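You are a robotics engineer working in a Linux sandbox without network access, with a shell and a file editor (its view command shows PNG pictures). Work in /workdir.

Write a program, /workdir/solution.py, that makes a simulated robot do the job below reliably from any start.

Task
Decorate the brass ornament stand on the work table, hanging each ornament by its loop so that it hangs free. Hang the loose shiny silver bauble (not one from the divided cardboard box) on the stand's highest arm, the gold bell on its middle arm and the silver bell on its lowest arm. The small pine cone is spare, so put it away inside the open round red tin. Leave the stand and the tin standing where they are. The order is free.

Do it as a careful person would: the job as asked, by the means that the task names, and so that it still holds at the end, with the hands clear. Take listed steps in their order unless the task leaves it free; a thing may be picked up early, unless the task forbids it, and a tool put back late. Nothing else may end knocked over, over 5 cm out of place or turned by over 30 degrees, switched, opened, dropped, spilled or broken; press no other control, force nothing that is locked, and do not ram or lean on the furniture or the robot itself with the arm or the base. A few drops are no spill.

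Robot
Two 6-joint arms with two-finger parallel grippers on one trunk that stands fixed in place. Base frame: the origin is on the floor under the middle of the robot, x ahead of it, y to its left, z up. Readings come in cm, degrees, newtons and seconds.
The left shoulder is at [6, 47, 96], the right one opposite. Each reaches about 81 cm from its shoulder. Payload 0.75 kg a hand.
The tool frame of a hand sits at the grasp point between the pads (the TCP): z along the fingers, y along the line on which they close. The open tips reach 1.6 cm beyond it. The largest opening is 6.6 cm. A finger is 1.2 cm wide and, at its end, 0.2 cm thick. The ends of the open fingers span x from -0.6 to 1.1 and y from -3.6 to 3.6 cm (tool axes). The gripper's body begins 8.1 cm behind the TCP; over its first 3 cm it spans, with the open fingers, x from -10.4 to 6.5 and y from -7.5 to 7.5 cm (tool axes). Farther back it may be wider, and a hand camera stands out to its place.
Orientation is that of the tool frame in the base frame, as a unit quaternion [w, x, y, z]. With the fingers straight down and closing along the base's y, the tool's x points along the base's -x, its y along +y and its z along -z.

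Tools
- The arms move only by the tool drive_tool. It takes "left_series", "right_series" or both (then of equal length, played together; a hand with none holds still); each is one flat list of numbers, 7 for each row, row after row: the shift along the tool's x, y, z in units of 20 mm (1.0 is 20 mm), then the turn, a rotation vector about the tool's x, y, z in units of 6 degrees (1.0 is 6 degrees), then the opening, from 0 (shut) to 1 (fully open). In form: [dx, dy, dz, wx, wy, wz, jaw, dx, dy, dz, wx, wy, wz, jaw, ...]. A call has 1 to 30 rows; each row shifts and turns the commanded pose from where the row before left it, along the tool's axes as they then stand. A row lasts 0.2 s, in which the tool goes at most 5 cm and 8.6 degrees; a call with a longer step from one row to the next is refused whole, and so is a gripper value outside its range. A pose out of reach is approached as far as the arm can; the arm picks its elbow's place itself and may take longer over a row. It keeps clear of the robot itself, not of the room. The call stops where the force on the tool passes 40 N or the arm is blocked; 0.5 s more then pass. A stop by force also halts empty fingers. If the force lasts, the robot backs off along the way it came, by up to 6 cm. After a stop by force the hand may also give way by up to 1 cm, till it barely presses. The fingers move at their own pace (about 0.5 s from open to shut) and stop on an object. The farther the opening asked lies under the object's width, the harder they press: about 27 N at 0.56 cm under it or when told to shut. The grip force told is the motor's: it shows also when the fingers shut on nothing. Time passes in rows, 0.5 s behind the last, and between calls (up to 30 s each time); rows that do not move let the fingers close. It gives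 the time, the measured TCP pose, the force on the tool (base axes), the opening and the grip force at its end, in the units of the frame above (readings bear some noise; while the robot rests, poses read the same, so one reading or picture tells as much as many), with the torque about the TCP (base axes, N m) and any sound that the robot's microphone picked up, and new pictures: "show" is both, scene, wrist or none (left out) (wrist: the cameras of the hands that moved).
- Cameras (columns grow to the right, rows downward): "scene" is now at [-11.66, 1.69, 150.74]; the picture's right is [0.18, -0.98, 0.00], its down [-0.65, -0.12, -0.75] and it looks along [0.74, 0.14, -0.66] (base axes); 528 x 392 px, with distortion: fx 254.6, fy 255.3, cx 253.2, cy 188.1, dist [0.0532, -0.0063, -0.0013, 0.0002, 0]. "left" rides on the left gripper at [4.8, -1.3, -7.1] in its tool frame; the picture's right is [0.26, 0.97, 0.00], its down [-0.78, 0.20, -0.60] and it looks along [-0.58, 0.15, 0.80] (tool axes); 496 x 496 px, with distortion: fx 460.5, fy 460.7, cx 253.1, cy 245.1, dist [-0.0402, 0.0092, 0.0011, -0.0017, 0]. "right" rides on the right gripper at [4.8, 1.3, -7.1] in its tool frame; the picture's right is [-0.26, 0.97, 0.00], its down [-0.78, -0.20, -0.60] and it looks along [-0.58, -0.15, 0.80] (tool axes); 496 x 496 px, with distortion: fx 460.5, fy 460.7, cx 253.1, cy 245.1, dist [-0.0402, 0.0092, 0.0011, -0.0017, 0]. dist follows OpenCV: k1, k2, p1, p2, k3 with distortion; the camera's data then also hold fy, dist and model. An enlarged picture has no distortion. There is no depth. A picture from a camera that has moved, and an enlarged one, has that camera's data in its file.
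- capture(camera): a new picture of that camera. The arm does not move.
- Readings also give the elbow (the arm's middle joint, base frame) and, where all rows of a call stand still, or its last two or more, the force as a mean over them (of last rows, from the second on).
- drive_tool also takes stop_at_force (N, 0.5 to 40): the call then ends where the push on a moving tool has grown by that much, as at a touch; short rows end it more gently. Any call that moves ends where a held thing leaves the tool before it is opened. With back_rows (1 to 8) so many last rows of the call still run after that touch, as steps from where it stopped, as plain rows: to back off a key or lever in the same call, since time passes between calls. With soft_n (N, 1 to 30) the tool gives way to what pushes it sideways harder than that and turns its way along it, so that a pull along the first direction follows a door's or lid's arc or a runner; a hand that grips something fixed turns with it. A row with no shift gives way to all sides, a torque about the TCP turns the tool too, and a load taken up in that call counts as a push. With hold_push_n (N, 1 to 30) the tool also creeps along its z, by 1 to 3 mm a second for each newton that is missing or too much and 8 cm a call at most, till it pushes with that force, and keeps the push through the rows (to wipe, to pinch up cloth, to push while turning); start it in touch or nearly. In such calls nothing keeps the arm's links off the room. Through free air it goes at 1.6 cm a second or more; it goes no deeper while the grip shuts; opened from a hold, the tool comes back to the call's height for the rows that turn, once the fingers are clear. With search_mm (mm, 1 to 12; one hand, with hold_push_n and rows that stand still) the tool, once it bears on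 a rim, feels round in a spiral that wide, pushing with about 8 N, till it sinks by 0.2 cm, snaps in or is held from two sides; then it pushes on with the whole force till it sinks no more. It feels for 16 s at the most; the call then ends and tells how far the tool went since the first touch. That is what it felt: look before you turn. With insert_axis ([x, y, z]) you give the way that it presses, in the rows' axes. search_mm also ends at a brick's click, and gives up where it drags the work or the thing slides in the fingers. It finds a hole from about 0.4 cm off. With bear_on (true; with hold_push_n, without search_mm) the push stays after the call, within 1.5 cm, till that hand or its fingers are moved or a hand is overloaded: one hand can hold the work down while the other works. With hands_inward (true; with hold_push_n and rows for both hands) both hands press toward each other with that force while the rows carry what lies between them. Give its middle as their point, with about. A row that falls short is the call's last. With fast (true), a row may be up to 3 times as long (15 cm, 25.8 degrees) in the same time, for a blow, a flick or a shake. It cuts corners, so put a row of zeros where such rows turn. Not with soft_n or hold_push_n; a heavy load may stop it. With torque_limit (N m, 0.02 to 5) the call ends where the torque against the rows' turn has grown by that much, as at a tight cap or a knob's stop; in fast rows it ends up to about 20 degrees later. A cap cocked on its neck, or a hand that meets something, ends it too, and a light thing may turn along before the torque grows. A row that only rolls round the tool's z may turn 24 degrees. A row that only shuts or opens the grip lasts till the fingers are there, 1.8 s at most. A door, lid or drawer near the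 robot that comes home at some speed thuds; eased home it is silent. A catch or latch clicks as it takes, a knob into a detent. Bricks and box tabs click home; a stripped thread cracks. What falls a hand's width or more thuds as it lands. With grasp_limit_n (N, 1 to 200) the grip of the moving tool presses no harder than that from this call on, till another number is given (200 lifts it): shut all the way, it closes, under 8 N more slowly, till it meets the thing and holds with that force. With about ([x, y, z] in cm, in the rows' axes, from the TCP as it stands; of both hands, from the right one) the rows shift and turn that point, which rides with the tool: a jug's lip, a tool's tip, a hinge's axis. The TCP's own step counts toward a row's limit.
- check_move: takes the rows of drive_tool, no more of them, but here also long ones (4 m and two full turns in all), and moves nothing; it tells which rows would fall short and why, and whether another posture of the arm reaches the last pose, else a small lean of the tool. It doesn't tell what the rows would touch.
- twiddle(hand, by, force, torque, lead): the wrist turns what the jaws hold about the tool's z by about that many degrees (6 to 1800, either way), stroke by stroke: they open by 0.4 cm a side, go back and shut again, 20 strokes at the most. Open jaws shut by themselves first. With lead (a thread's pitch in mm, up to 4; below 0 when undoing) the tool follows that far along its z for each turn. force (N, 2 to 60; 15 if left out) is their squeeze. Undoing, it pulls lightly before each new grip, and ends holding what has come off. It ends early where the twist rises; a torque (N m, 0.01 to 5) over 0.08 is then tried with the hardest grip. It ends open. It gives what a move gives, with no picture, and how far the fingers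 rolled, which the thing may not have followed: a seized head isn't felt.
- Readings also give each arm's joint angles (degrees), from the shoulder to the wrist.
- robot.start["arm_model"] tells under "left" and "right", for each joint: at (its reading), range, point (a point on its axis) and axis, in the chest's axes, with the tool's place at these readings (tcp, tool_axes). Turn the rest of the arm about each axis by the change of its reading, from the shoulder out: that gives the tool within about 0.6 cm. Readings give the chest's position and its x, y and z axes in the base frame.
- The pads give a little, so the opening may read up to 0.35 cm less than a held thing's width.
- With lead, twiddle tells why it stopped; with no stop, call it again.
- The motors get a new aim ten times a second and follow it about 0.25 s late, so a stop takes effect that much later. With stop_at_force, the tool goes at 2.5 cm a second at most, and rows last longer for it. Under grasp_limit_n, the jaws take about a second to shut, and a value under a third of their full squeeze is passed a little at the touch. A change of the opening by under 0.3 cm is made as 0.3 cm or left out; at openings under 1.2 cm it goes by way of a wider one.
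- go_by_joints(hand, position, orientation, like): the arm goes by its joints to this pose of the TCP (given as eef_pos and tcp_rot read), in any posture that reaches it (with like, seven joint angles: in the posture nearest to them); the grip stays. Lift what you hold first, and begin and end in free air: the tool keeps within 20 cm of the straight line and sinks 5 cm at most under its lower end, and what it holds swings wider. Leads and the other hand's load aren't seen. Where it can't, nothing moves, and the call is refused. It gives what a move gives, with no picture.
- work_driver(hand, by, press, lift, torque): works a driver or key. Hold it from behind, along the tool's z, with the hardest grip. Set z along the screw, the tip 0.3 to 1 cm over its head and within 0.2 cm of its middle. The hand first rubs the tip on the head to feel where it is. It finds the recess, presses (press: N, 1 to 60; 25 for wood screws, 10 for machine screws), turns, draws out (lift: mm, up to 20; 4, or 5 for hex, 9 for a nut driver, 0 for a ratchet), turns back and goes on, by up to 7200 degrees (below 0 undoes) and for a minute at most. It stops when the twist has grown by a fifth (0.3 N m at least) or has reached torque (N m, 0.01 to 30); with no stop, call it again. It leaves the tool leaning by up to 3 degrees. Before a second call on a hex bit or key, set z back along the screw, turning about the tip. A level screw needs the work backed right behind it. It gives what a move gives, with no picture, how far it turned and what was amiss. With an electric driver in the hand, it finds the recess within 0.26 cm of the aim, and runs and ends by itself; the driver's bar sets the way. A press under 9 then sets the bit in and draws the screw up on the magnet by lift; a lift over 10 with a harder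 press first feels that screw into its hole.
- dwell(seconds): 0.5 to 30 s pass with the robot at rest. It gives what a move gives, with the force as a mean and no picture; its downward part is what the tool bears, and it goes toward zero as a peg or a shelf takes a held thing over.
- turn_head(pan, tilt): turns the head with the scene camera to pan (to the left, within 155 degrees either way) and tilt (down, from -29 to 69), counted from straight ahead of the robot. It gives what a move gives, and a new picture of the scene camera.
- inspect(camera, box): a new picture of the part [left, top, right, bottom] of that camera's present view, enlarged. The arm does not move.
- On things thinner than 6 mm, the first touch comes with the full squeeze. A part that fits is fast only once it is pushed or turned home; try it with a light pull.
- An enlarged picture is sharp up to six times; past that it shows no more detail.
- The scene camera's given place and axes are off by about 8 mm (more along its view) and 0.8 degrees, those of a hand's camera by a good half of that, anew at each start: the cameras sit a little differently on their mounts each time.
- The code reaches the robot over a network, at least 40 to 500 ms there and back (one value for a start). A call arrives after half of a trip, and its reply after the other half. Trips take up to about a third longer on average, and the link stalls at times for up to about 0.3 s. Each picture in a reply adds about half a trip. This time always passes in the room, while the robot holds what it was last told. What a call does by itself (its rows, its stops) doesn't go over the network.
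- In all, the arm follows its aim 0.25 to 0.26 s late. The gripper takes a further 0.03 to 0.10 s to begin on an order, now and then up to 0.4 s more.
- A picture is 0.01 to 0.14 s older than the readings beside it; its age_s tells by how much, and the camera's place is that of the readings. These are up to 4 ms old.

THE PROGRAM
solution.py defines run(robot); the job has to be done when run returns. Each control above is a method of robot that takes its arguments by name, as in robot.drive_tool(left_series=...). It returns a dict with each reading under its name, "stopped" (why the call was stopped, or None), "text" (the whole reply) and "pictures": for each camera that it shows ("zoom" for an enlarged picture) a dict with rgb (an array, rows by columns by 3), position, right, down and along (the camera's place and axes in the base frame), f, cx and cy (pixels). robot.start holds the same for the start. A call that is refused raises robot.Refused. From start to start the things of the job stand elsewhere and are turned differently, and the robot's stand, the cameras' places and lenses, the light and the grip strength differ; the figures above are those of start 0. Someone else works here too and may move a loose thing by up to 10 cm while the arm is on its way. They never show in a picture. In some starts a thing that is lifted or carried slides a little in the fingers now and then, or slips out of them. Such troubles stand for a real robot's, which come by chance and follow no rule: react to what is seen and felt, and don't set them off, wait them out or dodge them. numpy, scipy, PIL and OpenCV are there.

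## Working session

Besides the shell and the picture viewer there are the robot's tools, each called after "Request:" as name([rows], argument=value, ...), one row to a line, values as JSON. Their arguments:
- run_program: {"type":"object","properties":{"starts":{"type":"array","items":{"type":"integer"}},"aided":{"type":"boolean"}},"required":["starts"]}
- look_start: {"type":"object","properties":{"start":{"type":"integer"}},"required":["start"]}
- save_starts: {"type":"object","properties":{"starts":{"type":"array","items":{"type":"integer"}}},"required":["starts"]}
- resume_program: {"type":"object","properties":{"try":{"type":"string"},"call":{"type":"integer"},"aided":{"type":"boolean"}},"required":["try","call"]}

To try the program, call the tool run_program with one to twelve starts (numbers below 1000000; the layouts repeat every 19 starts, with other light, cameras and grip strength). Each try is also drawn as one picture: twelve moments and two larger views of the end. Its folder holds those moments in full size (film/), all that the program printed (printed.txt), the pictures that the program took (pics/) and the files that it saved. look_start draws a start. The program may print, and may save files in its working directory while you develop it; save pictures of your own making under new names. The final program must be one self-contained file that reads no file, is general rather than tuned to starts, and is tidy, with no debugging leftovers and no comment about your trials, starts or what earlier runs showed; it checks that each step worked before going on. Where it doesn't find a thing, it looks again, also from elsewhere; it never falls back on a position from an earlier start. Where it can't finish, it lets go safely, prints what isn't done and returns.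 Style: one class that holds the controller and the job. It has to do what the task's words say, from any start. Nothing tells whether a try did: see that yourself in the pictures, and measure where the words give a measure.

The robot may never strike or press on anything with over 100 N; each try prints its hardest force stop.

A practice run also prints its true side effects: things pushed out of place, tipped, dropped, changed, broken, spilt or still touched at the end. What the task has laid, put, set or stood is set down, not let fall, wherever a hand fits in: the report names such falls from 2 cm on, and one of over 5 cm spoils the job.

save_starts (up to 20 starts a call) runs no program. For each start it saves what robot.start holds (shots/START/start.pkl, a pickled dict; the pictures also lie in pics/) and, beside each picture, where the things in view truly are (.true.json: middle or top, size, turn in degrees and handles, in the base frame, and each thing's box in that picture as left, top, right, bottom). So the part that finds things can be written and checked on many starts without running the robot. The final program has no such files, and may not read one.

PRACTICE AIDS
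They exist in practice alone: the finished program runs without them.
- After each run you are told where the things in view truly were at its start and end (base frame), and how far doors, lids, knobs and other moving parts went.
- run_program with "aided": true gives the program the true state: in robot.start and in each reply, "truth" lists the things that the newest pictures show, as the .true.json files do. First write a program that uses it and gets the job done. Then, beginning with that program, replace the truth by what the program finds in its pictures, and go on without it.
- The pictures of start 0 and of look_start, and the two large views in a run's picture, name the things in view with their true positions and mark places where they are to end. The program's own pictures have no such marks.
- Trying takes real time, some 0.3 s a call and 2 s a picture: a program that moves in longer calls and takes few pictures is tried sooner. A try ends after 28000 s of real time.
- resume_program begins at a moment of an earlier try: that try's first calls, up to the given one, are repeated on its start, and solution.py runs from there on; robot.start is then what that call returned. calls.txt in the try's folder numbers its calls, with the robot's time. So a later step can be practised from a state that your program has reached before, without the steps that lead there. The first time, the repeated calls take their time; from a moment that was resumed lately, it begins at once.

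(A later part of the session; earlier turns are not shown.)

```bash
cd /workdir && cat src/p5_job.py src/p6_find.py
```

```text
# ---------------------------------------------------------------- the job

OFFSETS = {'left': slice(0, 6), 'right': slice(6, 12)}
MOUNTS = {'left': slice(12, 18), 'right': slice(18, 24), 'scene': slice(24, 30)}
STAND_POSE, WOBBLE = slice(30, 34), slice(34, 40)
HANG_AT, ENTRY_AT, THREAD_HEIGHT, HANG_DEPTH = 7.3, 13.3, 0.4, LOOP_RADIUS - WIRE_RADIUS - ROD_RADIUS
APPROACH, LIFT, GRIP_FORCE = 5.5, 7.0, 14
TRAVEL_PACE, CARRY_PACE, FINE_PACE = 4.0, 3.0, 0.8


def spread(shift, turn):
    """Six deviations from those of a shift (cm) and a turn (degrees)."""
    return np.r_[np.broadcast_to(shift, 3), np.broadcast_to(turn, 3) * DEGREE]


class Decorator:
    """The controller and the job. A step that fails raises RuntimeError, and the thing is tried afresh."""

    def __init__(self, robot):
        self.robot, self.reading = robot, dict(robot.start)
        self.command, self.held = dict.fromkeys(OTHER), dict.fromkeys(OTHER)
        self.jaw = dict.fromkeys(OTHER, FULL_OPENING)
        self.rising = {hand: np.zeros(6, int) for hand in OTHER}
        self.extra_lag = {hand: np.zeros((2, 6)) for hand in OTHER}
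        self.mount = {hand: inv(self.read_tool(hand)) @ make_view(robot.start['pictures'][hand]).pose for hand in OTHER}
        self.scene = make_view(robot.start['pictures']['scene'])
        joint_deviations = np.radians([1.2, 1.2, 1.5, 3, 3, 3])
        self.covariance = np.diag(np.r_[joint_deviations, joint_deviations, spread(0.45, 0.5), spread(0.45, 0.5),
                                        spread(1.0, 0.8), 0, 0, 1.0, 0, np.zeros(6)] ** 2)
        self.state = np.zeros(40)
        self.state[STAND_POSE] = 0, 0, TABLE_HEIGHT, 0
        self.stand_found = False
        self.tin, *self.ornaments = self.things = [
            Data(name=name, shape=shape, arm=arm, pose=None, grip=None, placed=False, done=False, tries=0)
            for name, shape, arm in [('tin', TIN, None), ('gold bell', BELL, 'middle'),
                                     ('silver bauble', BAUBLE, 'highest'), ('silver bell', BELL, 'lowest'),
                                     ('pine cone', CONE, None)]]

    # ------------------------------------------------------------ readings and the calibrated model

    def call(self, control, **arguments):
        try:
            reply = getattr(self.robot, control)(**arguments)
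        except self.robot.Refused as refusal:
            raise RuntimeError(f'{control} was refused: {refusal}') from refusal
        self.reading.update(reply)
        return reply

    def read_tool(self, hand):
        quaternion = np.roll(self.reading[f'{hand}_tcp_rot'], -1)
        return frame(self.reading[f'{hand}_eef_pos'], Rotation.from_quat(quaternion).as_rotvec())

    def joints(self, hand):
        return solve(hand, self.read_tool(hand))

    def opening(self, hand):
        return self.reading[f'{hand}_gripper_width']

    def true_joints(self, hand, joints=None):
        return (self.joints(hand) if joints is None else joints) + self.state[OFFSETS[hand]]

    def tool(self, hand, joints=None):
        return links(hand, self.true_joints(hand, joints))[2]

    def joints_for(self, hand, tool):
        return solve(hand, tool) - self.state[OFFSETS[hand]]

    def stand(self, state=None):
        x, y, z, yaw = (self.state if state is None else state)[STAND_POSE]
        return frame([x, y, z], yaw * Z)

    def table(self):
        return place_of(self.stand())[2]

    def obstacles(self, hand, without=None):
        spheres = [TRUNK, arm_balls(OTHER[hand], self.true_joints(OTHER[hand]))]
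        if self.stand_found:
            spheres.append(carried(self.stand(), STAND.solid))
        for thing in self.things:
            if thing.pose is not None and thing is not without:
                spheres.append(carried(thing.pose, np.vstack([thing.shape.solid, solid_loop(thing.shape)])))
        return np.vstack(spheres)

    def room(self, hand, joints, opening, spheres, load=()):
        """The clearance of an arm in each posture."""
        flat = self.true_joints(hand, joints).reshape(-1, 6)
        return np.concatenate([clearance(arm_boxes(hand, part, opening, load), spheres, self.table())
                               for part in np.array_split(flat, len(flat) // 400 + 1)]).reshape(joints.shape[:-1])

    # ------------------------------------------------------------ moving

    def jump(self, hand, joints):
        """Goes to a posture by an absolute order, after which the commanded pose is known."""
        tool = links(hand, joints)[2]
        self.command[hand] = None
        reply = self.call('go_by_joints', hand=hand, position=place_of(tool).tolist(),
                          orientation=np.roll(Rotation.from_matrix(tool[:3, :3]).as_quat(), 1).tolist(),
                          like=np.insert(np.degrees(joints), 2, 0).tolist())
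        if reply['stopped']:
            raise RuntimeError(f"the {hand} arm stopped: {reply['stopped']}")
        self.command[hand] = joints

    def legs(self, hand, path):
        """The lengths of a path's legs in cm, turns counted as the rows' limits weigh them."""
        tools = links(hand, path)[2]
        steps = inv(tools[..., :-1, :, :]) @ tools[..., 1:, :, :]
        turns = np.arccos(np.clip(np.trace(steps, axis1=-2, axis2=-1) / 2 - 1, -1, 1))
        return np.max([norm(place_of(steps), axis=-1), 32 * turns, 25 * np.abs(np.diff(path, axis=-2)).max(-1)], 0)

    def drive(self, hand, commands, **options):
        """Sends commanded postures as rows, with more rows between those that lie too far apart."""
        if self.command[hand] is None:
            self.command[hand] = self.joints(hand)
        path = np.vstack([self.command[hand], commands])
        counts = (self.legs(hand, path) / 4.4).astype(int) + 1
        path = np.vstack([path[0]] + [np.linspace(a, b, count + 1)[1:] for a, b, count in zip(path, path[1:], counts)])
        tools = links(hand, path)[2]
        steps = inv(tools[:-1]) @ tools[1:]
        rows = np.column_stack([place_of(steps) / 2, spin_of(steps) / (6 * DEGREE),
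                                np.full(len(steps), self.jaw[hand] / FULL_OPENING)])
        self.command[hand] = None
        for first in range(0, len(rows), 30):
            reply = self.call('drive_tool', **{f'{hand}_series': rows[first:first + 30].ravel().tolist()}, **options)
            if reply['stopped']:
                raise RuntimeError(f"the {hand} arm stopped: {reply['stopped']}")
        self.command[hand] = path[-1]

    def follow(self, hand, path, pace):
        """Eases along a path of postures. The command leads each joint by its lag, which is learnt from the result."""
        path = np.vstack([self.joints(hand), path])
        legs = self.legs(hand, path)
        time = np.linspace(0, 1, int(1.4 * legs.sum() / pace) + 3)
        aims = resampled(path, legs, time ** 2 * (3 - 2 * time))
        commands = []
        for index, aim in enumerate(aims):
            trend = aims[min(index + 2, len(aims) - 1)] - aims[max(index - 1, 0)]
            self.rising[hand] = np.where(np.abs(trend) > 0.05 * DEGREE, trend > 0, self.rising[hand])
            commands.append(aim - np.choose(self.rising[hand], lag(hand, aim) + self.extra_lag[hand]))
        self.drive(hand, commands + commands[-1:])
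        self.extra_lag[hand][self.rising[hand], range(6)] += self.joints(hand) - aims[-1]
        self.extra_lag[hand] = np.clip(self.extra_lag[hand], -2.5 * DEGREE, 2.5 * DEGREE)

    def settle(self, hand, tool, tolerance):
        for _ in range(3):
            if norm(place_of(self.tool(hand)) - place_of(tool)) < tolerance:
                return
            self.follow(hand, self.joints_for(hand, tool), FINE_PACE)

    def glide(self, hand, tool, pace=FINE_PACE):
        """Moves the tool along a straight line."""
        start = self.tool(hand)
        steps = np.outer(np.linspace(0, 1, 13)[1:], difference(tool, start, 0 * Z))
        path = self.joints_for(hand, frame(place_of(start) + steps[:, :3], steps[:, 3:]) @ frame(spin=spin_of(start)))
        if np.any((path < LOWEST - 6 * DEGREE) | (path > HIGHEST + 4 * DEGREE)):
            raise RuntimeError(f'the {hand} arm cannot reach that far')
        self.follow(hand, path, pace)

    def travel(self, hand, goal, margin=3.5):
        """Moves to a posture along a curve that is bent at random until it keeps clear of everything."""
        start, spheres, thing = self.joints(hand), self.obstacles(hand), self.held[hand]
        load = carried(thing.grip, np.vstack([thing.shape.solid, solid_loop(thing.shape)[::2]])) if thing else ()
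        time = np.linspace(0, 1, 44)[:, None]
        weights = np.hstack([3 * time * (1 - time) ** 2, 3 * time ** 2 * (1 - time)])
        random, best = np.random.default_rng(0), Data(bends=np.zeros((2, 6)), cost=np.inf)
        for scatter, count in [(0, 1)] + [(0.5, 30), (0.25, 30), (0.12, 30)] * 4:
            bends = best.bends + scatter * random.normal(size=(count, 2, 6))
            paths = np.clip(start + time * (goal - start) + weights @ bends,
                            np.minimum(LOWEST, start), np.maximum(HIGHEST, start))
            room = self.room(hand, paths, self.opening(hand), spheres, load)
            run = np.insert(np.cumsum(self.legs(hand, paths), 1), 0, 0, 1)
            need = np.minimum(np.minimum(room[:, :1] + 0.2 * run, room[:, -1:] + 0.2 * (run[:, -1:] - run)), margin)
            lack = ((need - room) / np.maximum(need, 1)).max(1)
            costs = 10 * np.maximum(lack - 0.1, 0) + run[:, -1] / 40
            pick = np.argmin(costs)
            if costs[pick] < best.cost:
                best = Data(bends=bends[pick], cost=costs[pick], path=paths[pick], lack=lack[pick])
            if best.lack < 0.15 and scatter < 0.2:
                break
        if best.lack > 0.5:
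            raise RuntimeError(f'the {hand} arm has no free way')
        self.follow(hand, best.path[1:], CARRY_PACE if thing else TRAVEL_PACE)

    def set_jaw(self, hand, opening):
        self.jaw[hand] = min(opening, FULL_OPENING)
        resting = self.joints(hand) if self.command[hand] is None else self.command[hand]
        self.drive(hand, [resting] * 6, grasp_limit_n=GRIP_FORCE)

    # ------------------------------------------------------------ looking and calibrating

    def camera_pose(self, view, state):
        pose = view.mount @ frame(*np.split(state[MOUNTS[view.camera]], 2)) @ frame(*np.split(state[WOBBLE], 2))
        return pose if view.camera == 'scene' else links(view.camera, view.joints + state[OFFSETS[view.camera]])[2] @ pose

    def calibrated(self, view, camera):
        view.camera, view.mount = camera, self.mount.get(camera, view.pose)
        view.joints = self.joints(camera) if camera in OTHER else None
        view.pose = self.camera_pose(view, self.state)
        view.boxes = joined(*(arm_boxes(hand, self.true_joints(hand), self.opening(hand)) for hand in OTHER))
        return view

    def look(self, hand):
        return self.calibrated(make_view(self.call('capture', camera=hand)['pictures'][hand]), hand)

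    def zoom(self, middle, width, tiles=1):
        """An enlarged view from the head, `width` cm wide at a place, put together of tiles by tiles pictures."""
        size = np.array(self.scene.rgb.shape[1::-1])
        scale = min(size[0] * tiles * norm(middle - place_of(self.scene.pose)) / (width * self.scene.f), 6)
        corner = np.clip(project(self.scene, middle) - size * tiles / scale / 2, 0, size * (1 - tiles / scale))
        whole = Data(rgb=np.zeros((size[1] * tiles, size[0] * tiles, 3), np.uint8), pose=self.scene.pose,
                     f=self.scene.f * scale, centre=(self.scene.centre - corner) * scale)
        for place in grid(range(tiles), range(tiles)).T:
            box = np.r_[corner + place * size / scale - 2, corner + (place + 1) * size / scale + 2]
            box = np.clip(box, 0, np.tile(size, 2)).round().astype(int).tolist()
            tile = make_view(self.call('inspect', camera='scene', box=box)['pictures']['zoom'])
            ratio = whole.f / tile.f
            warp = np.column_stack([ratio * np.eye(2), whole.centre - ratio * tile.centre])
            cv2.warpAffine(tile.rgb, warp, whole.rgb.shape[1::-1], whole.rgb, cv2.INTER_CUBIC, cv2.BORDER_TRANSPARENT)
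        return self.calibrated(whole, 'scene')

    def learn(self, view, found, model, wobble):
        """Corrects the calibration and the view by a fitted pose that model(state) should give (an iterated Kalman
        update). `wobble` is the error that this view has on its own. An unlikely fit is turned down."""
        def residual(state):
            expected = view.pose @ inv(self.camera_pose(view, state)) @ model(state)
            return difference(expected, found.pose, found.shape.middle)

        covariance, state = self.covariance.copy(), self.state
        covariance[WOBBLE, WOBBLE] = np.diag(wobble ** 2)
        noise = 2 * found.covariance + np.diag(spread(0.05, [0.15, 0.15, 0.5]) ** 2)
        for _ in range(3):
            error = residual(state)
            slopes = np.column_stack([residual(state + 1e-5 * step) - error for step in np.eye(len(state))]) / 1e-5
            error = error + slopes @ (self.state - state)
            weight = inv(slopes @ covariance @ slopes.T + noise)
            gain = covariance @ slopes.T @ weight
            state = self.state - gain @ error
        if error @ weight @ error > 45:
            return False
        view.pose = self.camera_pose(view, state)
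        self.state, self.covariance = state, covariance - gain @ slopes @ covariance
        self.state[WOBBLE] = self.covariance[WOBBLE] = self.covariance[:, WOBBLE] = 0
        if view.camera in OTHER:
            self.covariance[OFFSETS[view.camera], OFFSETS[view.camera]] += np.eye(6) * (0.05 * DEGREE) ** 2
        return True

    def learn_from_fingers(self, hand, view):
        tool, bare = self.tool(hand), Data(**dict(vars(view), boxes=None))
        guesses = frame(np.outer(np.arange(-1.5, 1.6, 0.25), view.pose[:3, 2])) @ tool
        found = locate([bare], make_fingers(self.opening(hand)), guesses, 1.6, 30, spread(0.8, 1.5), tool)
        return found.share > 0.65 and self.learn(
            bare, found, lambda state: links(hand, view.joints + state[OFFSETS[hand]])[2], spread(0.03, 0.1))

    def learn_from_stand(self, view, roughly=False):
        """Finds the stand in a hand's view, which may be several degrees off while the arm is known but roughly."""
        stand, along = self.stand(), view.pose[:3, 2]
        roll, depth = grid(range(-10, 11, 2), (-1.5, 0, 1.5)) if roughly else grid((-1, 0, 1), (0,))
        guesses = frame(np.outer(depth, along)) @ around(place_of(view.pose), np.outer(roll * DEGREE, along)) @ stand
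        reach, deviations = (8, spread(4, 6)) if roughly else (1.5, spread(1.5, 4))
        found = locate([view], STAND, guesses, reach, 11, deviations, stand)
        return found.share > 0.45 and found.seen > 0.15 and self.learn(view, found, self.stand, spread(0.15, 0.25))

    def viewpoints(self, hand, target, distances, spheres, margin):
        """Postures from which a hand's camera faces a target: their joints, eyes and costs."""
        distance, bearing, slope, roll = grid(distances, range(0, 360, 10), range(0, 71, 10), (-50, -25, 0, 25, 50))
        cameras = (frame(target) @ about(Z, bearing * DEGREE) @ about(Y, (90 + slope) * DEGREE)
                   @ about(Z, (90 + roll) * DEGREE) @ frame(np.outer(-distance, Z)))
        mount = self.mount[hand] @ frame(*np.split(self.state[MOUNTS[hand]], 2))
        kept, joints, costs = self.feasible(hand, [cameras @ inv(mount)], np.zeros(len(cameras)), FULL_OPENING, spheres,
                                            least=margin, margin=2 * margin)
        if not len(kept):
            raise RuntimeError(f'the {hand} hand has no place to look from')
        return Data(joints=joints[:, 0], eyes=place_of(cameras[kept]), costs=costs)

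    def calibrate(self, hand):
        """Looks at the stand from unlike postures until three views have been of use."""
        visited, useful = [], 0
        for _ in range(7):
            options = self.viewpoints(hand, apply(self.stand(), 19 * Z), (38, 44), self.obstacles(hand), 5)
            costs = options.costs + 0.3 * norm(options.joints - self.joints(hand), axis=1)
            for joints in visited:
                costs = costs + 5 * np.exp(-((options.joints - joints) ** 2).sum(1) / 1.5)
            visited.append(options.joints[np.argmin(costs)])
            self.travel(hand, visited[-1], margin=8)
            view = self.look(hand)
            self.learn_from_fingers(hand, view)
            useful += self.learn_from_stand(self.calibrated(view, hand), roughly=True)
            if useful == 3:
                return self.travel(hand, PARKED)
        raise RuntimeError(f'the {hand} hand does not see the stand')

    # ------------------------------------------------------------ finding things

    def survey(self):
        pass
```

```bash
cd /workdir && cat src/p7_job.py; cat dev/build.sh dev/hooks.py dev/truthsurvey.py dev/lib.py
```

```text
    # ------------------------------------------------------------ planning

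    def feasible(self, hand, stages, costs, opening, spheres, load=(), least=0.3, margin=2.5):
        """Of the options, each with a tool pose in every stage, gives the indices, joints and costs of those that
        the arm reaches without touching anything."""
        kept, joints = np.arange(len(costs)), np.zeros((len(costs), 0, 6))
        for tools in stages:
            joints = np.concatenate([joints, self.joints_for(hand, tools[kept])[:, None]], 1)
            good = np.isfinite(strain(joints[:, -1])) & (np.ptp(joints, axis=1).max(1) < 45 * DEGREE)
            kept, joints = kept[good], joints[good]
        costs = costs[kept] + strain(joints).max(1)
        order = np.argsort(costs)[:1200]
        kept, joints, costs = kept[order], joints[order], costs[order]
        if not len(kept):
            return kept, joints, costs
        room = self.room(hand, joints, opening, spheres, load).min(1)
        good = room > least
        return kept[good], joints[good], (costs + 8 * np.maximum(1 - room / margin, 0) ** 2)[good]

    def goals(self, thing):
        """The poses in which a thing may be let go, their costs, and the shifts from them to the stages on the way."""
        if not thing.arm:
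            x, y, yaw = grid(np.linspace(-1.6, 1.6, 5), np.linspace(-1.6, 1.6, 5), range(0, 360, 20))
            poses = frame(place_of(self.tin.pose) + np.column_stack([x, y, 1.1 + 0 * x]), np.outer(yaw * DEGREE, Z))
            return Data(poses=poses, costs=(x ** 2 + y ** 2) / 4, shifts=[8 * Z, 2 * Z, 0 * Z], opening=5.2)
        arm = self.stand() @ ARMS[thing.arm]
        yaw, side, lean, sway = grid(range(-40, 41, 10), (-90, 90), range(-20, 21, 10), range(-20, 21, 10))
        poses = (arm @ frame([HANG_AT, 0, 0.2 - HANG_DEPTH], (np.outer(lean, Y) + np.outer(sway, X)) * DEGREE)
                 @ about(Z, (side + yaw) * DEGREE) @ frame(-thing.shape.loop * Z))
        rise = (THREAD_HEIGHT + HANG_DEPTH - 0.2) * Z
        return Data(poses=poses, costs=(yaw / 22) ** 2 + (lean / 14) ** 2 + (sway / 16) ** 2, opening=FULL_OPENING,
                    shifts=[rise + (ENTRY_AT - HANG_AT) * arm[:3, 0], rise, 0 * Z])

    def delivery(self, hand, thing, grasps, costs, goals):
        """The cheapest pairing of a grasp with a goal, with the tool poses and joints of its stages, or None."""
        tools = (goals.poses @ grasps[:, None]).reshape(-1, 4, 4)
        stages = [frame(shift) @ tools for shift in goals.shifts] + [tools @ frame(-APPROACH * Z)]
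        kept, joints, costs = self.feasible(hand, stages, np.add.outer(costs, goals.costs).ravel(), goals.opening,
                                            self.obstacles(hand, thing))
        if not len(kept):
            return None
        best = np.argmin(costs)
        grasp, goal = divmod(kept[best], len(goals.poses))
        return Data(hand=hand, grasp=grasps[grasp], goal=goals.poses[goal], goals=goals, cost=costs[best],
                    tools=[stage[kept[best]] for stage in stages], joints=joints[best])

    def transfer(self, thing, pose, goals, hands):
        """The best way to take a thing from a pose to one of the goals, or None."""
        plans, shape = [], thing.shape
        tools = pose @ shape.grasps.poses
        stages = [tools @ frame(-APPROACH * Z), tools, frame(LIFT * Z) @ tools]
        for hand in hands:
            spheres = np.vstack([self.obstacles(hand, thing), carried(pose, solid_loop(shape) - [0, 0, 0, 0.5])])
            kept, _, costs = self.feasible(hand, stages, shape.grasps.costs, FULL_OPENING, spheres)
            order = np.argsort(costs)[:160]
            if len(order):
                plans.append(self.delivery(hand, thing, shape.grasps.poses[kept[order]], costs[order], goals))
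        return min(filter(None, plans), key=lambda plan: plan.cost, default=None)

    def plan(self, thing, hands):
        """A way to the thing's goal or, failing that, a way to set it down turned so that there is one."""
        goals = self.goals(thing)
        plan = self.transfer(thing, thing.pose, goals, hands)
        if plan:
            return plan, True
        for angle in (45, -45, 90, -90, 135, -135, 180):
            turned = around(apply(thing.pose, thing.shape.middle), angle * DEGREE * Z) @ thing.pose
            if self.transfer(thing, turned, goals, OTHER):
                plan = self.transfer(thing, thing.pose, self.resting_goal(turned), hands)
                if plan:
                    return plan, False
        raise RuntimeError('no grasp leads to its place')

    def resting_goal(self, pose):
        return Data(poses=(frame(0.3 * Z) @ pose)[None], costs=np.zeros(1), shifts=[LIFT * Z, 0 * Z],
                    opening=FULL_OPENING)

    # ------------------------------------------------------------ picking up and letting go

    def look_again(self, hand, thing, reach, guesses):
        """Corrects a resting thing's pose by a hand's camera."""
        shape, view = thing.shape, self.look(hand)
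        found = locate([view], shape, guesses, reach, shape.density, self.resting_deviations(thing.pose))
        if found.share < 0.42 or found.seen < 0.35:
            raise RuntimeError(f'the {thing.name} is not where it was')
        thing.pose = found.pose

    def resting_deviations(self, pose):
        return spread([3, 3, 0.2], [1, 1, 30]) if pose[2, 2] > 0.9 else spread([3, 3, 0.3], 10)

    def go_and_see(self, hand, thing, near):
        """Looks at a thing from close by, in a posture near the given one."""
        shape = thing.shape
        options = self.viewpoints(hand, apply(thing.pose, shape.middle), (19, 24), self.obstacles(hand), 2.5)
        self.travel(hand, options.joints[np.argmin(options.costs + 3 * norm(options.joints - near, axis=1))])
        self.look_again(hand, thing, 3, thing.pose @ upright(8) if shape is not BAUBLE else thing.pose[None])

    def holds(self, hand, thing):
        return thing.shape.widths[0] < self.opening(hand) < thing.shape.widths[1]

    def check_hold(self, hand, thing):
        if not self.holds(hand, thing):
            raise RuntimeError('it is not in the fingers')

    def pick_up(self, hand, thing, grasp):
        tool, first_pose = thing.pose @ grasp, thing.pose
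        self.travel(hand, self.joints_for(hand, tool @ frame(-APPROACH * Z)))
        self.look_again(hand, thing, 1.5, thing.pose[None])
        tool = frame(difference(thing.pose, first_pose, place_of(grasp))[:3]) @ tool
        self.glide(hand, tool @ frame(-3.5 * Z))
        self.settle(hand, tool @ frame(-3.5 * Z), 0.2)
        self.glide(hand, tool)
        self.settle(hand, tool, 0.25)
        self.set_jaw(hand, 0)
        grip = inv(self.tool(hand)) @ thing.pose
        thing.grip = frame(-apply(grip, place_of(grasp))[1] * Y) @ grip
        self.held[hand], thing.rest, thing.pose = thing, thing.pose, None
        self.check_hold(hand, thing)
        self.glide(hand, frame(LIFT * Z) @ tool, 1.5)
        self.check_hold(hand, thing)

    def let_go(self, hand, thing, opening):
        self.check_hold(hand, thing)
        tool = self.tool(hand)
        self.set_jaw(hand, opening)
        self.held[hand], thing.pose = None, tool @ thing.grip
        self.glide(hand, tool @ frame(-APPROACH * Z))

    def redelivery(self, hand, thing, goals, near=None):
        """The stages to one of the goals with the thing as it now lies in the hand, little turned from a pose."""
        if near is not None:
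            turns = norm(spin_of(goals.poses @ inv(near)), axis=1) / (20 * DEGREE)
            goals = Data(**dict(vars(goals), costs=goals.costs + np.minimum(turns ** 2, 2 * turns)))
        plan = self.delivery(hand, thing, inv(thing.grip)[None], np.zeros(1), goals)
        if not plan:
            raise RuntimeError('its place is out of reach with this grip')
        return plan

    def set_down(self, hand, thing, plan):
        self.travel(hand, plan.joints[0])
        for tool in plan.tools[:-1]:
            self.glide(hand, tool)
            self.settle(hand, tool, 0.25)
        self.let_go(hand, thing, self.opening(hand) + 1.4 if plan.goals.opening < FULL_OPENING else FULL_OPENING)

    # ------------------------------------------------------------ hanging and stowing

    def watch(self, hand, thing, plan, shun=()):
        """Takes the free hand to where its camera sees the loop and the arm of the stand past the working hand."""
        target = apply(self.stand() @ ARMS[thing.arm], np.array([8, 0, -2]))
        postures = self.true_joints(plan.hand, plan.joints)
        spheres = np.vstack([self.obstacles(hand)] + [arm_balls(plan.hand, joints) for joints in postures[::3]])
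        options = self.viewpoints(hand, target, (27, 32, 38), spheres, 2.5)
        sight = target - options.eyes
        rods = unit(apply(self.stand(), STAND.wires[0][::3]) - options.eyes[:, None])
        costs = (options.costs + norm(sight, axis=1) / 10 + 0.3 * norm(options.joints - self.joints(hand), axis=1)
                 + 8 * np.maximum(0.8 - np.abs(unit(sight) @ plan.goal[:3, 1]), 0) ** 2
                 + 4 * (np.einsum('ijk,ik->ij', rods, unit(sight)) < np.cos(26 * DEGREE)).mean(1))
        hung = [carried(other.pose, other.shape.solid) for other in self.ornaments if other.done]
        marks = np.vstack([solid_loop(thing.shape), thing.shape.solid])[:, :3]
        for tool, joints in zip(plan.tools[:2], postures):
            boxes = joined(arm_boxes(plan.hand, joints, 4), *map(cubes, hung))
            costs += 8 * hidden(options.eyes[:, None], apply(tool @ inv(plan.grasp), marks)[None], boxes).mean(1)
        for eye in shun:
            costs += 6 * np.exp(-((options.eyes - eye) ** 2).sum(1) / 150)
        self.travel(hand, options.joints[np.argmin(costs)])
        return options.eyes[np.argmin(costs)]

    def measure_grip(self, hand, thing):
        """Measures how the thing lies in the hand, from the free hand and the head; tells whether the loop was seen."""
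        self.check_hold(hand, thing)
        views = [self.look(OTHER[hand])]
        if not self.learn_from_stand(views[0]):
            return False
        tool, shape = self.tool(hand), thing.shape
        expected = tool @ thing.grip
        if in_sight(self.calibrated(Data(**vars(self.scene)), 'scene'), apply(expected, shape.wires[0])).mean() > 0.4:
            views.append(self.zoom(apply(expected, shape.loop * Z), 28))
        swing, yaw = grid(range(-30, 31, 10), (-20, 0, 20)) * DEGREE
        guesses = tool @ about(Y, swing) @ thing.grip @ about(Z, yaw)
        found = locate(views, shape, guesses, 1.5, shape.density, spread(0.8, 15), expected)
        if found.share < 0.4 or found.wire_share < 0.4:
            return False
        thing.grip = inv(tool) @ found.pose
        return True

    def crossing(self, thing, pose):
        """Where along its arm the rod's line passes the plane of the loop, and how far from the loop's middle."""
        loop = inv(self.stand() @ ARMS[thing.arm]) @ pose @ frame(thing.shape.loop * Z)
        along = place_of(loop) @ loop[:3, 1] / (loop[0, 1] + 1e-9)
        return along, norm(along * X - place_of(loop))

    def line_up(self, hand, thing, plan, eyes):
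        """Brings the loop before the tip of the arm until a look shows it in line with the rod."""
        for _ in range(8):
            if not self.measure_grip(hand, thing):
                if len(eyes) > 3:
                    raise RuntimeError('the loop cannot be seen')
                eyes.append(self.watch(OTHER[hand], thing, plan, eyes))
                continue
            pose = self.tool(hand) @ thing.grip
            plan = self.redelivery(hand, thing, self.goals(thing), pose)
            error = difference(plan.tools[0] @ thing.grip, pose, thing.shape.loop * Z)
            if norm(error[:3]) < 0.8 and norm(error[3:]) < 10 * DEGREE:
                return plan
            self.travel(hand, plan.joints[0])
            self.settle(hand, plan.tools[0], 0.3)
        raise RuntimeError('the loop does not stay in line with the arm')

    def hang(self, hand, thing, plan, eye):
        eyes = [eye]
        self.travel(hand, self.joints_for(hand, frame(1.5 * unit(plan.goals.shifts[0] * [1, 1, 0])) @ plan.tools[0]))
        for _ in range(3):
            plan = self.line_up(hand, thing, plan, eyes)
            entry, threaded = plan.tools[:2]
            self.glide(hand, entry)
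            self.settle(hand, entry, 0.15)
            self.glide(hand, threaded)
            grip = thing.grip
            seen = self.measure_grip(hand, thing)
            along, off = self.crossing(thing, self.tool(hand) @ thing.grip)
            if seen and 4 < along < ROD_LENGTH - 0.5 and off < HANG_DEPTH + 0.15:
                lowered = frame(difference(plan.goal, threaded @ thing.grip, thing.shape.loop * Z)[:3]) @ threaded
                self.glide(hand, lowered, 0.5)
                self.let_go(hand, thing, FULL_OPENING)
                thing.placed = True
                return
            self.glide(hand, entry)
        raise RuntimeError('the loop does not go onto the arm')

    def stow(self, hand, thing, plan):
        """Sets the thing down in the tin, once a look from above it shows that the tin has stayed where it was."""
        for _ in range(3):
            self.travel(hand, plan.joints[0])
            before = self.tin.pose
            views = [self.zoom(apply(before, TIN.middle), 44), self.look(hand)]
            found = locate(views[:1], TIN, before[None], 11, TIN.density, self.resting_deviations(before))
            found = locate(views, TIN, found.pose[None], 0.5, TIN.density, self.resting_deviations(before))
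            if found.share < 0.4 or found.seen < 0.15:
                break
            self.tin.pose = found.pose
            plan = self.redelivery(hand, thing, self.goals(thing), plan.goal)
            if norm(place_of(found.pose) - place_of(before)) < 1.5:
                self.set_down(hand, thing, plan)
                thing.placed = True
                return
        raise RuntimeError('the tin is not where it was')

    def handle(self, thing):
        plan, final = self.plan(thing, OTHER)
        hand = plan.hand
        eye = self.watch(OTHER[hand], thing, plan) if final and thing.arm else None
        self.go_and_see(hand, thing, self.joints_for(hand, thing.pose @ plan.grasp @ frame(-APPROACH * Z)))
        plan, final = self.plan(thing, [hand])
        if final and thing.arm and eye is None:
            eye = self.watch(OTHER[hand], thing, plan)
        self.pick_up(hand, thing, plan.grasp)
        plan = self.redelivery(hand, thing, plan.goals, plan.goal)
        if not final:
            self.set_down(hand, thing, plan)
        elif thing.arm:
            self.hang(hand, thing, plan, eye)
        else:
            self.stow(hand, thing, plan)

    def clear_away(self):
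        """Puts back what a hand still holds, opens the hands and parks the arms."""
        for hand in OTHER:
            thing = self.held[hand]
            if self.command[hand] is None:
                self.jump(hand, solve(hand, frame(2 * Z) @ self.read_tool(hand)))
            if thing and self.holds(hand, thing):
                self.set_down(hand, thing, self.redelivery(hand, thing, self.resting_goal(thing.rest)))
            elif thing:
                self.held[hand] = None
                self.set_jaw(hand, FULL_OPENING)
            if np.abs(self.joints(hand) - PARKED).max() > 5 * DEGREE:
                self.travel(hand, PARKED)
            if self.jaw[hand] < FULL_OPENING:
                self.set_jaw(hand, FULL_OPENING)

    def work(self):
        for hand in OTHER:
            self.jump(hand, PARKED)
        self.scene = make_view(self.call('turn_head', pan=0, tilt=45)['pictures']['scene'])
        self.survey()
        for hand in OTHER:
            self.calibrate(hand)
        for _ in range(12):
            self.survey()
            waiting = [thing for thing in self.ornaments if not thing.done and thing.pose is not None and thing.tries < 4]
            if not waiting:
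                break
            thing = min(waiting, key=lambda each: each.tries)
            thing.tries += 1
            try:
                self.handle(thing)
            except RuntimeError as trouble:
                print(f'{thing.name}: {trouble}')
            self.clear_away()


def run(robot):
    job = Decorator(robot)
    job.work()
#!/bin/bash
cd /workdir; cat src/p[1-7]*.py > solution.py; for f in "$@"; do cat dev/$f.py >> solution.py; done; python3 -m py_compile solution.py; wc -l solution.py


# ======== dev only
import pickle as _pk, time as _tm, traceback as _tb, threading as _th, os as _os
_LOG = open('log.txt', 'w'); _REC = []; _N = [0]; _J = [None]; _T0 = _tm.time()
np.set_printoptions(linewidth=200, suppress=True, precision=2)
def log(*a):
    j = _J[0]; print('%6.1f c%d' % (j.reading.get('clock', 0), j.ncall) if j else '', *a, file=_LOG, flush=True)
_NAMES={'gold bell ornament':'gold bell','silver bell ornament':'silver bell','shiny silver bauble':'silver bauble','pine cone ornament':'pine cone','round tin':'tin'}
def true_poses(truth):
    T={o['name']:o for o in truth}; out={}
    for k,n in _NAMES.items():
        if k in T:
            o=T[k]; P=frame(o['centre'],np.radians(o['yaw'])*Z)@about(X,np.radians(o['tilt']))
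            out[n]=P@frame(-Z*(2.3 if 'bauble' in k else o['size'][2]/2))
    if 'top arm of the stand' in T:
        o=T['top arm of the stand']; a=np.radians(o['yaw']-90); out['stand']=frame(o['top'],a*Z)@frame([-7,0,-33.2])
    return out
def overlay(r,k=0,size=330):
    v=r.parts[k]; sc=size/len(v.rgb)
    im=cv2.resize(np.clip(v.rgb,0,255).astype(np.uint8)[...,::-1],(size,size),interpolation=cv2.INTER_CUBIC if sc>1 else cv2.INTER_AREA).copy()
    _,u,n,w,vis=drawn(v,r.shape,r.pose)
    for x,o in list(zip((u+.5)*sc-.5,vis))[::2]:
        if np.abs(x).max()<1e4: cv2.circle(im,tuple(int(t) for t in np.round(x*8)),6,(255,255,0) if o else (0,0,255),-1,shift=3)
    cv2.putText(im,'%.2f w%.2f s%.2f'%(r.share,r.wire_share,r.seen),(3,size-5),0,.45,(0,255,0),1)
    return im
_locate = locate
def locate(views, shape, *a, **k):
    import sys
    who = sys._getframe(1).f_code.co_name
    poses = [v.pose.copy() for v in views]
    r = _locate(views, shape, *a, **k)
    if who in _QUIET or not _J[0]: return r
    _N[0] += 1
    for i in range(len(views)):
        im = overlay(r, i); cv2.putText(im, '%d %s c%d' % (_N[0], who, _J[0].ncall), (3, 14), 0, .45, (0, 255, 0), 1); cv2.imwrite('o%03d_%d_%s.jpg' % (_N[0], i, who), im)
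    e = a[4] if len(a) > 4 else a[0][0]
    log('  locate', _N[0], who, 'share %.2f wire %.2f seen %.2f' % (r.share, r.wire_share, r.seen), 'n', len(views), 'd', difference(r.pose, e, shape.middle) * [1, 1, 1, 57.3, 57.3, 57.3])
    if who not in ('learn_from_fingers',):
        _REC.append(dict(kind='locate', n=_N[0], who=who, views=[Data(**dict(vars(v), rgb=cv2.imencode('.png', v.rgb)[1])) for v in views], shape=[n for n in ('STAND','BELL','BAUBLE','CONE','TIN') if globals()[n] is shape], args=a, pose=r.pose, truth=dict(_J[0].truth)))
    return r
_QUIET = ('search',)
def _wrap(name, after=None, before=None):
    f = getattr(Decorator, name)
    def g(self, *a, **k):
        b = before(self, *a, **k) if before else None
        try:
            r = f(self, *a, **k)
        except RuntimeError as e:
            log('  !!', name, e); raise
        if after: after(self, r, b, *a, **k)
        return r
    setattr(Decorator, name, g)
def _called(self, r, b, control, **k):
    self.ncall += 1
    if r.get('truth'): self.truth.update(true_poses(r['truth']))
    if r.get('stopped'): log('  STOPPED', control, r['stopped'], '|', r['text'][:300].replace('\n', ' '))
    r.pop('text', None)
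_wrap('call', _called)
def _followed(self, r, b, hand, path, pace):
    g = np.atleast_2d(path)[-1]; q = self.joints(hand)
    _REC.append(dict(kind='follow', hand=hand, start=b, goal=g, q=q, cmd=self.command[hand], rising=self.rising[hand].copy(), pace=pace))
    log('    follow', hand, pace, 'dq', np.degrees(g - b).round(1), 'err', np.degrees(q - g), 'tcp', place_of(self.tool(hand)) - place_of(self.tool(hand, g)), 'w %.2f' % self.opening(hand))
_wrap('follow', _followed, lambda self, hand, *a: self.joints(hand))
_wrap('learn', lambda self, r, b, view, found, *a: log('  learn', view.camera, r, 'offs', np.degrees(self.state[OFFSETS[view.camera]]) if view.camera in OTHER else '', 'mount', self.state[MOUNTS[view.camera]] * [1, 1, 1, 57.3, 57.3, 57.3], 'stand', self.state[STAND_POSE] * [1, 1, 1, 57.3]))
def _planned(self, r, b, thing, hands):
    p, final = r; t = thing.pose @ p.grasp; g = p.tools[-2]
    hp = lambda t: 'head %.0f pitch %.0f yz %.2f xz %.2f' % (np.degrees(np.arctan2(t[1, 2], t[0, 2])), -np.degrees(np.arcsin(t[2, 2])), t[2, 1], t[2, 0])
    log('plan', thing.name, p.hand, final, 'cost %.1f' % p.cost, '| pick', hp(t), '| goal', hp(g), 'tilt %.0f' % np.degrees(np.arccos(min(1, p.goal[2, 2]))), 'yaw %.0f' % np.degrees(np.arcsin((self.stand() @ ARMS[thing.arm])[:3, 0] @ p.goal[:3, 0])) if thing.arm else '', 'q', np.degrees(self.joints_for(p.hand, t)).round(), np.degrees(p.joints[-2]).round(), 'cpu %.1f' % (_tm.process_time() - b))
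_wrap('plan', _planned, lambda *a: _tm.process_time())
_wrap('set_jaw', lambda self, r, b, hand, o: log('  jaw', hand, o, '->', self.opening(hand), self.reading[hand + '_grip_force']))
_wrap('measure_grip', lambda self, r, b, hand, thing: log('  grip', r, 'change', difference(thing.grip, b, thing.shape.loop * Z) * [1, 1, 1, 57.3, 57.3, 57.3], 'loop in arm', apply(inv(self.stand() @ ARMS[thing.arm]) @ self.tool(hand) @ thing.grip, thing.shape.loop * Z)), lambda self, hand, thing: thing.grip)
_wrap('watch', lambda self, r, b, hand, *a: log('  watch', hand, r - place_of(self.stand())))
for _n in ('handle', 'pick_up', 'hang', 'stow', 'let_go', 'clear_away', 'calibrate', 'set_down', 'travel', 'glide'):
    _wrap(_n, None, (lambda n: lambda self, *a, **k: log(n, *[getattr(x, 'name', x) for x in a if isinstance(x, str) or hasattr(x, 'name')]) if n not in ('travel', 'glide') else None)(_n))
_init = Decorator.__init__
def _new_init(self, robot):
    self.ncall = 0; self.truth = true_poses(robot.start.get('truth') or []); _init(self, robot); _J[0] = self
Decorator.__init__ = _new_init
_run = run
def run(robot):
    def bite():
        print('WATCHDOG', flush=True); _pk.dump(_REC, open('rec.pkl', 'wb')); _os._exit(3)
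    t = _th.Timer(2400, bite); t.daemon = True; t.start()
    try:
        _run(robot)
    except Exception:
        log(_tb.format_exc()); print(_tb.format_exc()[-400:])
    finally:
        t.cancel(); _pk.dump(_REC, open('rec.pkl', 'wb')); log('end real %.0f cpu %.0f' % (_tm.time() - _T0, _tm.process_time()))


def _survey(self):
    view = self.zoom(np.array([55, 0, 84.]), 100, 2)
    _REC.append(dict(kind='survey', view=Data(**dict(vars(view), rgb=cv2.imencode('.png', view.rgb)[1])), truth=dict(self.truth), stand=self.stand()))
    T = self.truth
    if not self.stand_found:
        S = T['stand']; self.state[STAND_POSE] = [*place_of(S), spin_of(S)[2]]
        self.covariance[STAND_POSE, STAND_POSE] += np.diag([25, 25, 0, .1]); self.stand_found = True
        r = locate([view], STAND, S[None], 4, 11, spread(3, 3), S); self.learn(view, r, self.stand, spread(.03, .03))
    for t in self.things:
        if t.placed: t.done = True
        if t.name in T:
            t.pose = self.stand() @ inv(T['stand']) @ T[t.name]; log('truth', t.name, place_of(t.pose), t.pose[:3, 2])
Decorator.survey = _survey
import sys,pickle,time,glob,json; sys.path.insert(0,'/workdir/dev')
exec(''.join(open(f).read() for f in sorted(glob.glob('/workdir/src/p[1-4]*.py'))))
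from mont import mont
np.set_printoptions(linewidth=200,suppress=True,precision=2)
def overlay(r,k=0,size=330):
    v=r.parts[k]; sc=size/len(v.rgb)
    im=cv2.resize(np.clip(v.rgb,0,255).astype(np.uint8)[...,::-1],(size,size),interpolation=cv2.INTER_CUBIC if sc>1 else cv2.INTER_AREA).copy()
    _,u,n,w,vis=drawn(v,r.shape,r.pose)
    for s in(-1,1):
        for x,o in zip((u+s*n*w[:,None]+.5)*sc-.5,vis):
            if np.abs(x).max()<1e4: cv2.circle(im,tuple(int(t) for t in np.round(x*8)),4,(255,255,0) if o else (0,0,255),-1,shift=3)
    cv2.putText(im,'%.2f w%.2f s%.2f'%(r.share,r.wire_share,r.seen),(3,size-5),0,.45,(0,255,0),1)
    return im
NAMES={'gold bell ornament':'gold bell','silver bell ornament':'silver bell','shiny silver bauble':'silver bauble','pine cone ornament':'pine cone','round tin':'tin'}
def true_poses(truth):
    T={o['name']:o for o in truth}; out={}
    for k,n in NAMES.items():
        if k in T:
            o=T[k]; P=frame(o['centre'],np.radians(o['yaw'])*Z)@about(X,np.radians(o['tilt']))
            out[n]=P@frame(-Z*(2.3 if 'bauble' in k else o['size'][2]/2))
    if 'top arm of the stand' in T:
        o=T['top arm of the stand']; a=np.radians(o['yaw']-90); out['stand']=frame(o['top'],a*Z)@frame([-7,0,-33.2])
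    return out
```

```bash
cd /workdir && cat dev/mock2.py dev/u1.py dev/u2.py dev/u3.py dev/mont.py; ls runs/007_start0 | head -80; ls shots/3 shots/3/pics; python3 -c "
import json
L=json.load(open('dev/layouts.json'))
print(type(L), len(L)); print(json.dumps(L[0] if isinstance(L,list) else list(L.items())[0])[:1500])
"
```

```text
"""kinematic mock with a fake locate, to test logic and planning"""
import sys,pickle,json,time,os,numpy as np,runpy
from scipy.spatial.transform import Rotation as Rot
os.makedirs('/tmp/mock',exist_ok=True); os.chdir('/tmp/mock')
G={}; exec(compile(open('/workdir/solution.py').read(),'solution.py','exec'),G); D=G['Data']; frame=G['frame']; inv=np.linalg.inv
class Mock:
    class Refused(Exception): pass
    def __init__(s,n):
        s.start=pickle.load(open(f'/workdir/shots/{n}/start.pkl','rb')); s.truth=json.load(open(f'/workdir/shots/{n}/pics/000_scene.true.json'))['things']
        L=json.load(open('/workdir/dev/layouts.json'))[str(n)]; s.start['truth']=L
        s.T={h:frame(s.start[h+'_eef_pos'],Rot.from_quat(np.roll(s.start[h+'_tcp_rot'],-1)).as_rotvec()) for h in('left','right')}; s.w=dict(left=6.6,right=6.6); s.n=s.t=s.pics=0
    def reply(s):
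        r=dict(s.start); r.pop('truth'); r['pictures']=dict(r['pictures'],zoom=r['pictures']['scene']); s.n+=1; r['clock']=s.t
        for h,T in s.T.items():
            r[h+'_eef_pos']=list(T[:3,3]); r[h+'_tcp_rot']=list(np.roll(Rot.from_matrix(T[:3,:3]).as_quat(),1)); r[h+'_gripper_width']=s.w[h]
        return r
    def go_by_joints(s,hand,position,orientation,like): s.T[hand]=frame(position,Rot.from_quat(np.roll(orientation,-1)).as_rotvec()); s.t+=3; return s.reply()
    def drive_tool(s,**k):
        for h in s.T:
            if h+'_series' in k:
                a=np.array(k[h+'_series']).reshape(-1,7); assert 1<=len(a)<=30; s.t+=len(a)*.2+.7
                for r in a:
                    assert np.linalg.norm(r[:3])<=2.5 and np.linalg.norm(r[3:6])*6<=8.6 and 0<=r[6]<=1,r
                    s.T[h]=s.T[h]@frame(r[:3]*2,np.radians(r[3:6]*6))
                j=G['_J'][0]; near=min((t for t in j.ornaments if t.pose is not None),key=lambda t:np.linalg.norm(t.pose[:3,3]-s.T[h][:3,3]),default=None)
                if a[-1,6]>0: s.w[h]=a[-1,6]*6.6
                elif not j.held[h]: s.w[h]=np.mean(near.shape.widths)
        return s.reply()
    def inspect(s,**k): s.pics+=1; return s.reply()
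    capture=inspect
    def __getattr__(s,n): return lambda **k: s.reply()
def fake(views,shape,guesses,reach,density,dev,expected=None,tries=4):
    pose=guesses[0] if expected is None else expected
    pts=G['apply'](pose,G['outline'](shape,G['apply'](inv(pose),views[0].pose[:3,3]))[0]); seen=G['in_sight'](views[0],pts).mean()
    G['log']('  seen %.2f'%seen,sys._getframe(1).f_code.co_name,len(views))
    return D(pose=pose,covariance=np.eye(6)*1e-4,shape=shape,share=.8,wire_share=.8,seen=seen if views[0].camera!='scene' else 1,score=.8)
G['locate']=fake
def survey(self):
    T=self.truth
    if not self.stand_found:
        S=T['stand']; self.state[G['STAND_POSE']]=[*S[:3,3],G['spin_of'](S)[2]]; self.stand_found=True
        for t in self.things: t.pose=T[t.name]
    for t in self.things:
        if t.placed: t.done=True
G['Decorator'].survey=survey
if __name__=='__main__':
    for n in sys.argv[1:]:
        m=Mock(int(n)); t=time.time(); G['log']('=====',n); G['run'](m); print('mock',n,'calls',m.n,'pics',m.pics,'sim s',round(m.t),'cpu',round(time.time()-t,1),[t.name for t in G['_J'][0].ornaments if not t.done],flush=True)
exec(open('dev/lib.py').read())
import kin1
rng=np.random.default_rng(0); q=rng.uniform(LOWEST,HIGHEST,(500,6)); q[:,1]=rng.uniform(-.3,.7,500); q[:,2]=rng.uniform(.5,2,500)
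for h in OTHER:
    T=links(h,q)[2]; p,R=kin1.fk(h,q); print(np.abs(place_of(T)-p).max(),np.abs(solve(h,T)-q).max())
t=time.time(); b=arm_boxes('left',q,6.6); c=clearance(b,np.vstack([carried(frame([55,0,76]),STAND.solid),TIN.solid]),76); print(time.time()-t,c.shape, lag('left',np.radians([0,30,60,0,40,0]))/DEGREE)
ims=[]
for s in(8,5):
    L=pickle.load(open(f'runs/006_start{s}/log.pkl','rb'))
    for l in L:
        n,_,h=l['tag'].rpartition(' ')
        if n in NAMES and l.get('pictures'):
            v=make_view(l['pictures'][h]); P=true_poses(l['truth'])[NAMES[n]]; S={'bell':BELL,'bauble':BAUBLE,'cone':CONE,'tin':TIN}[NAMES[n].split()[-1]]
            t=time.time(); r=locate([v],S,np.array([around(place_of(v.pose),v.pose[:3,2]*a)@frame(v.pose[:3,2]*d)@P for a in(-.1,0,.1) for d in(-2,0,2)]),4,S.density,[2]*3+[.1]*3,P); ims.append(overlay(r,0,260))
print(time.time()-t); cv2.imwrite('v/a.png',mont(ims,6))
import sys; sys.path.insert(0,'/workdir/dev')
from mock2 import *
globals().update({k:v for k,v in G.items() if k not in('run',)})
m=Mock(int(sys.argv[1])); j=Decorator(m)
for h in OTHER: j.jump(h,PARKED)
j.survey(); t=j.things[4]; g=j.goals(t); sp=j.obstacles('right',t)
for pitch in (30,40,50,60,70,80):
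  for h,dep in((3.6,.7),(4.2,.9)):
    gr=grasps(h,dep,[pitch],(0,180),0).poses
    tools=(g.poses[::3]@gr[:,None]).reshape(-1,4,4); q=j.joints_for('right',tools); ok=np.isfinite(strain(q))
    if not ok.any(): print(pitch,'unreachable'); continue
    for op in(4.4,5.4):
        r=j.room('right',q[ok],op,sp); b=np.argmax(r); bx=arm_boxes('right',q[ok][b],op); per=[clearance(Data(frames=bx.frames[i:i+1],halves=bx.halves[i:i+1],radii=bx.radii[i:i+1]),sp,76) for i in range(14)]
        print(pitch,h,op,ok.sum(),r.max().round(2),np.round(per,1),tools[ok][b][:3,3]-j.tin.pose[:3,3])
exec(open('dev/lib.py').read())
def jac(h,q):
    T=links(h,q)[2]; return np.column_stack([difference(links(h,q+1e-6*e)[2],T,0*Z)/1e-6 for e in np.eye(6)])*np.array([.01]*3+[1]*3)[:,None]
for s in(8,5,10,13):
  L=pickle.load(open(f'runs/006_start{s}/log.pkl','rb'))
  for h in OTHER:
    t=[];F=[]
    for l in L:
        if h+'_joint angles' in l and l['tag'].endswith(h):
            q=np.radians(np.array(l[h+'_joint angles'])[[0,1,3,4,5,6]]); t.append(jac(h,q).T@np.r_[l[h+'_wrist_force'],l[h+'_moment']]); F.append((np.degrees(q[2]),norm(l[h+'_wrist_force'])))
    t=np.array(t); F=np.array(F); print(s,h,np.percentile(t,10,0),np.percentile(t,90,0),'maxF',F[F[:,1].argmax()])
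tau=np.array([.6,2.5,2.0,.3,.3,.3])
for q2 in(28,35,41,50,60,75,90):
    J=jac('left',np.radians([16,52,q2,66,66,-75])); W=np.linalg.inv(J.T); print(q2,max(norm((W@(tau*s))[:3]) for s in product((-1,1),repeat=6)).round(), norm(W[:3],axis=0))
for d in glob.glob('runs/007*'):
    R=[r for r in pickle.load(open(d+'/rec.pkl','rb')) if r['kind']=='follow']
    for h in OTHER:
        print(d,h)
        for j in range(6):
            o=[]
            for up in(0,1):
                e=[np.degrees(r['q']-r['cmd']-lag(h,r['q'])[up])[j] for r in R if r['hand']==h and r['rising'][j]==up and abs(r['goal']-r['start'])[j]>.03]
                o.append('n%2d %5.2f+-%.2f'%(len(e),np.mean(e),np.std(e)) if e else '-')
            print('  ',j,o,end='' if j%2==0 else '\n')
import sys, cv2, numpy as np
def mont(ims, cols, scale=1.0):
    h=max(i.shape[0] for i in ims); w=max(i.shape[1] for i in ims)
    rows=(len(ims)+cols-1)//cols
    o=np.zeros((rows*h,cols*w,3),np.uint8)
    for k,i in enumerate(ims):
        o[k//cols*h:k//cols*h+i.shape[0],k%cols*w:k%cols*w+i.shape[1]]=i
    if scale!=1: o=cv2.resize(o,None,fx=scale,fy=scale,interpolation=cv2.INTER_AREA if scale<1 else cv2.INTER_CUBIC)
    return o
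if __name__=='__main__':
    out,cols,scale=sys.argv[1],int(sys.argv[2]),float(sys.argv[3])
    import os
    ims=[]
    if os.path.exists(out): os.remove(out)
    for f in filter(os.path.exists,sys.argv[4:]):
        i=cv2.imread(f); cv2.putText(i,'/'.join(f.split('/')[-3:]).replace('pics/',''),(4,30),0,0.4,(0,255,0),1); ims.append(i)
    cv2.imwrite(out,mont(ims,cols,scale))
calls.txt
film
film.png
log.txt
o001_0__survey.jpg
o002_0_learn_from_fingers.jpg
o003_0_learn_from_stand.jpg
o004_0_learn_from_fingers.jpg
o005_0_learn_from_stand.jpg
o006_0_learn_from_fingers.jpg
o007_0_learn_from_stand.jpg
o008_0_learn_from_fingers.jpg
o009_0_learn_from_stand.jpg
o010_0_learn_from_fingers.jpg
o011_0_learn_from_stand.jpg
o012_0_learn_from_fingers.jpg
o013_0_learn_from_stand.jpg
o014_0_look_again.jpg
o015_0_look_again.jpg
o016_0_look_again.jpg
o017_0_look_again.jpg
o018_0_learn_from_stand.jpg
o019_0_measure_grip.jpg
o020_0_learn_from_stand.jpg
o021_0_measure_grip.jpg
o022_0_learn_from_stand.jpg
o023_0_measure_grip.jpg
o024_0_look_again.jpg
o025_0_look_again.jpg
o026_0_learn_from_stand.jpg
o027_0_measure_grip.jpg
o028_0_learn_from_stand.jpg
o029_0_measure_grip.jpg
o030_0_learn_from_stand.jpg
o031_0_measure_grip.jpg
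o032_0_learn_from_stand.jpg
o033_0_measure_grip.jpg
o034_0_look_again.jpg
o035_0_look_again.jpg
o036_0_stow.jpg
o037_0_stow.jpg
o037_1_stow.jpg
o038_0_look_again.jpg
o039_0_look_again.jpg
o040_0_learn_from_stand.jpg
o041_0_measure_grip.jpg
o042_0_learn_from_stand.jpg
o043_0_measure_grip.jpg
o044_0_learn_from_stand.jpg
o045_0_measure_grip.jpg
pics
printed.txt
rec.pkl
solution.py
shots/3:
pics
start.pkl

shots/3/pics:
000_left.json
000_left.png
000_left.true.json
000_right.json
000_right.png
000_right.true.json
000_scene.json
000_scene.png
000_scene.true.json
<class 'dict'> 19
["0", [{"name": "shiny silver bauble", "centre": [69.3, 21.3, 78.1], "size": [6.0, 6.0, 10.6], "yaw": 135.0, "tilt": 113, "foot_top_z": [73.3, 82.9], "box": [235, 186, 252, 200]}, {"name": "top arm of the stand", "top": [48.8, 3.5, 109.2], "size": [0.6, 6.0], "yaw": -135.0}, {"name": "gold bell ornament", "centre": [56.9, 15.7, 80.6], "size": [5.6, 5.3, 9.2], "yaw": 132.0, "tilt": 0, "foot_top_z": [76.0, 85.2], "box": [243, 200, 257, 222]}, {"name": "middle arm of the stand", "top": [56.1, 5.2, 102.2], "size": [0.6, 6.0], "yaw": 160.0}, {"name": "silver bell ornament", "centre": [38.9, -6.4, 80.6], "size": [5.6, 5.3, 9.2], "yaw": 135.0, "tilt": 0, "foot_top_z": [76.0, 85.2], "box": [297, 248, 313, 274]}, {"name": "low arm of the stand", "top": [47.2, -3.8, 96.2], "size": [0.6, 6.0], "yaw": -70.0}, {"name": "pine cone ornament", "centre": [36.3, -13.1, 81.0], "size": [4.9, 4.7, 10.0], "yaw": -46.0, "tilt": 0, "foot_top_z": [76.0, 86.0], "box": [319, 257, 336, 281]}, {"name": "round tin", "centre": [59.0, -19.5, 78.7], "size": [10.4, 10.4, 5.5], "yaw": -41.0, "tilt": 0, "foot_top_z": [76.0, 81.5], "box": [328, 206, 359, 237]}]]
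```

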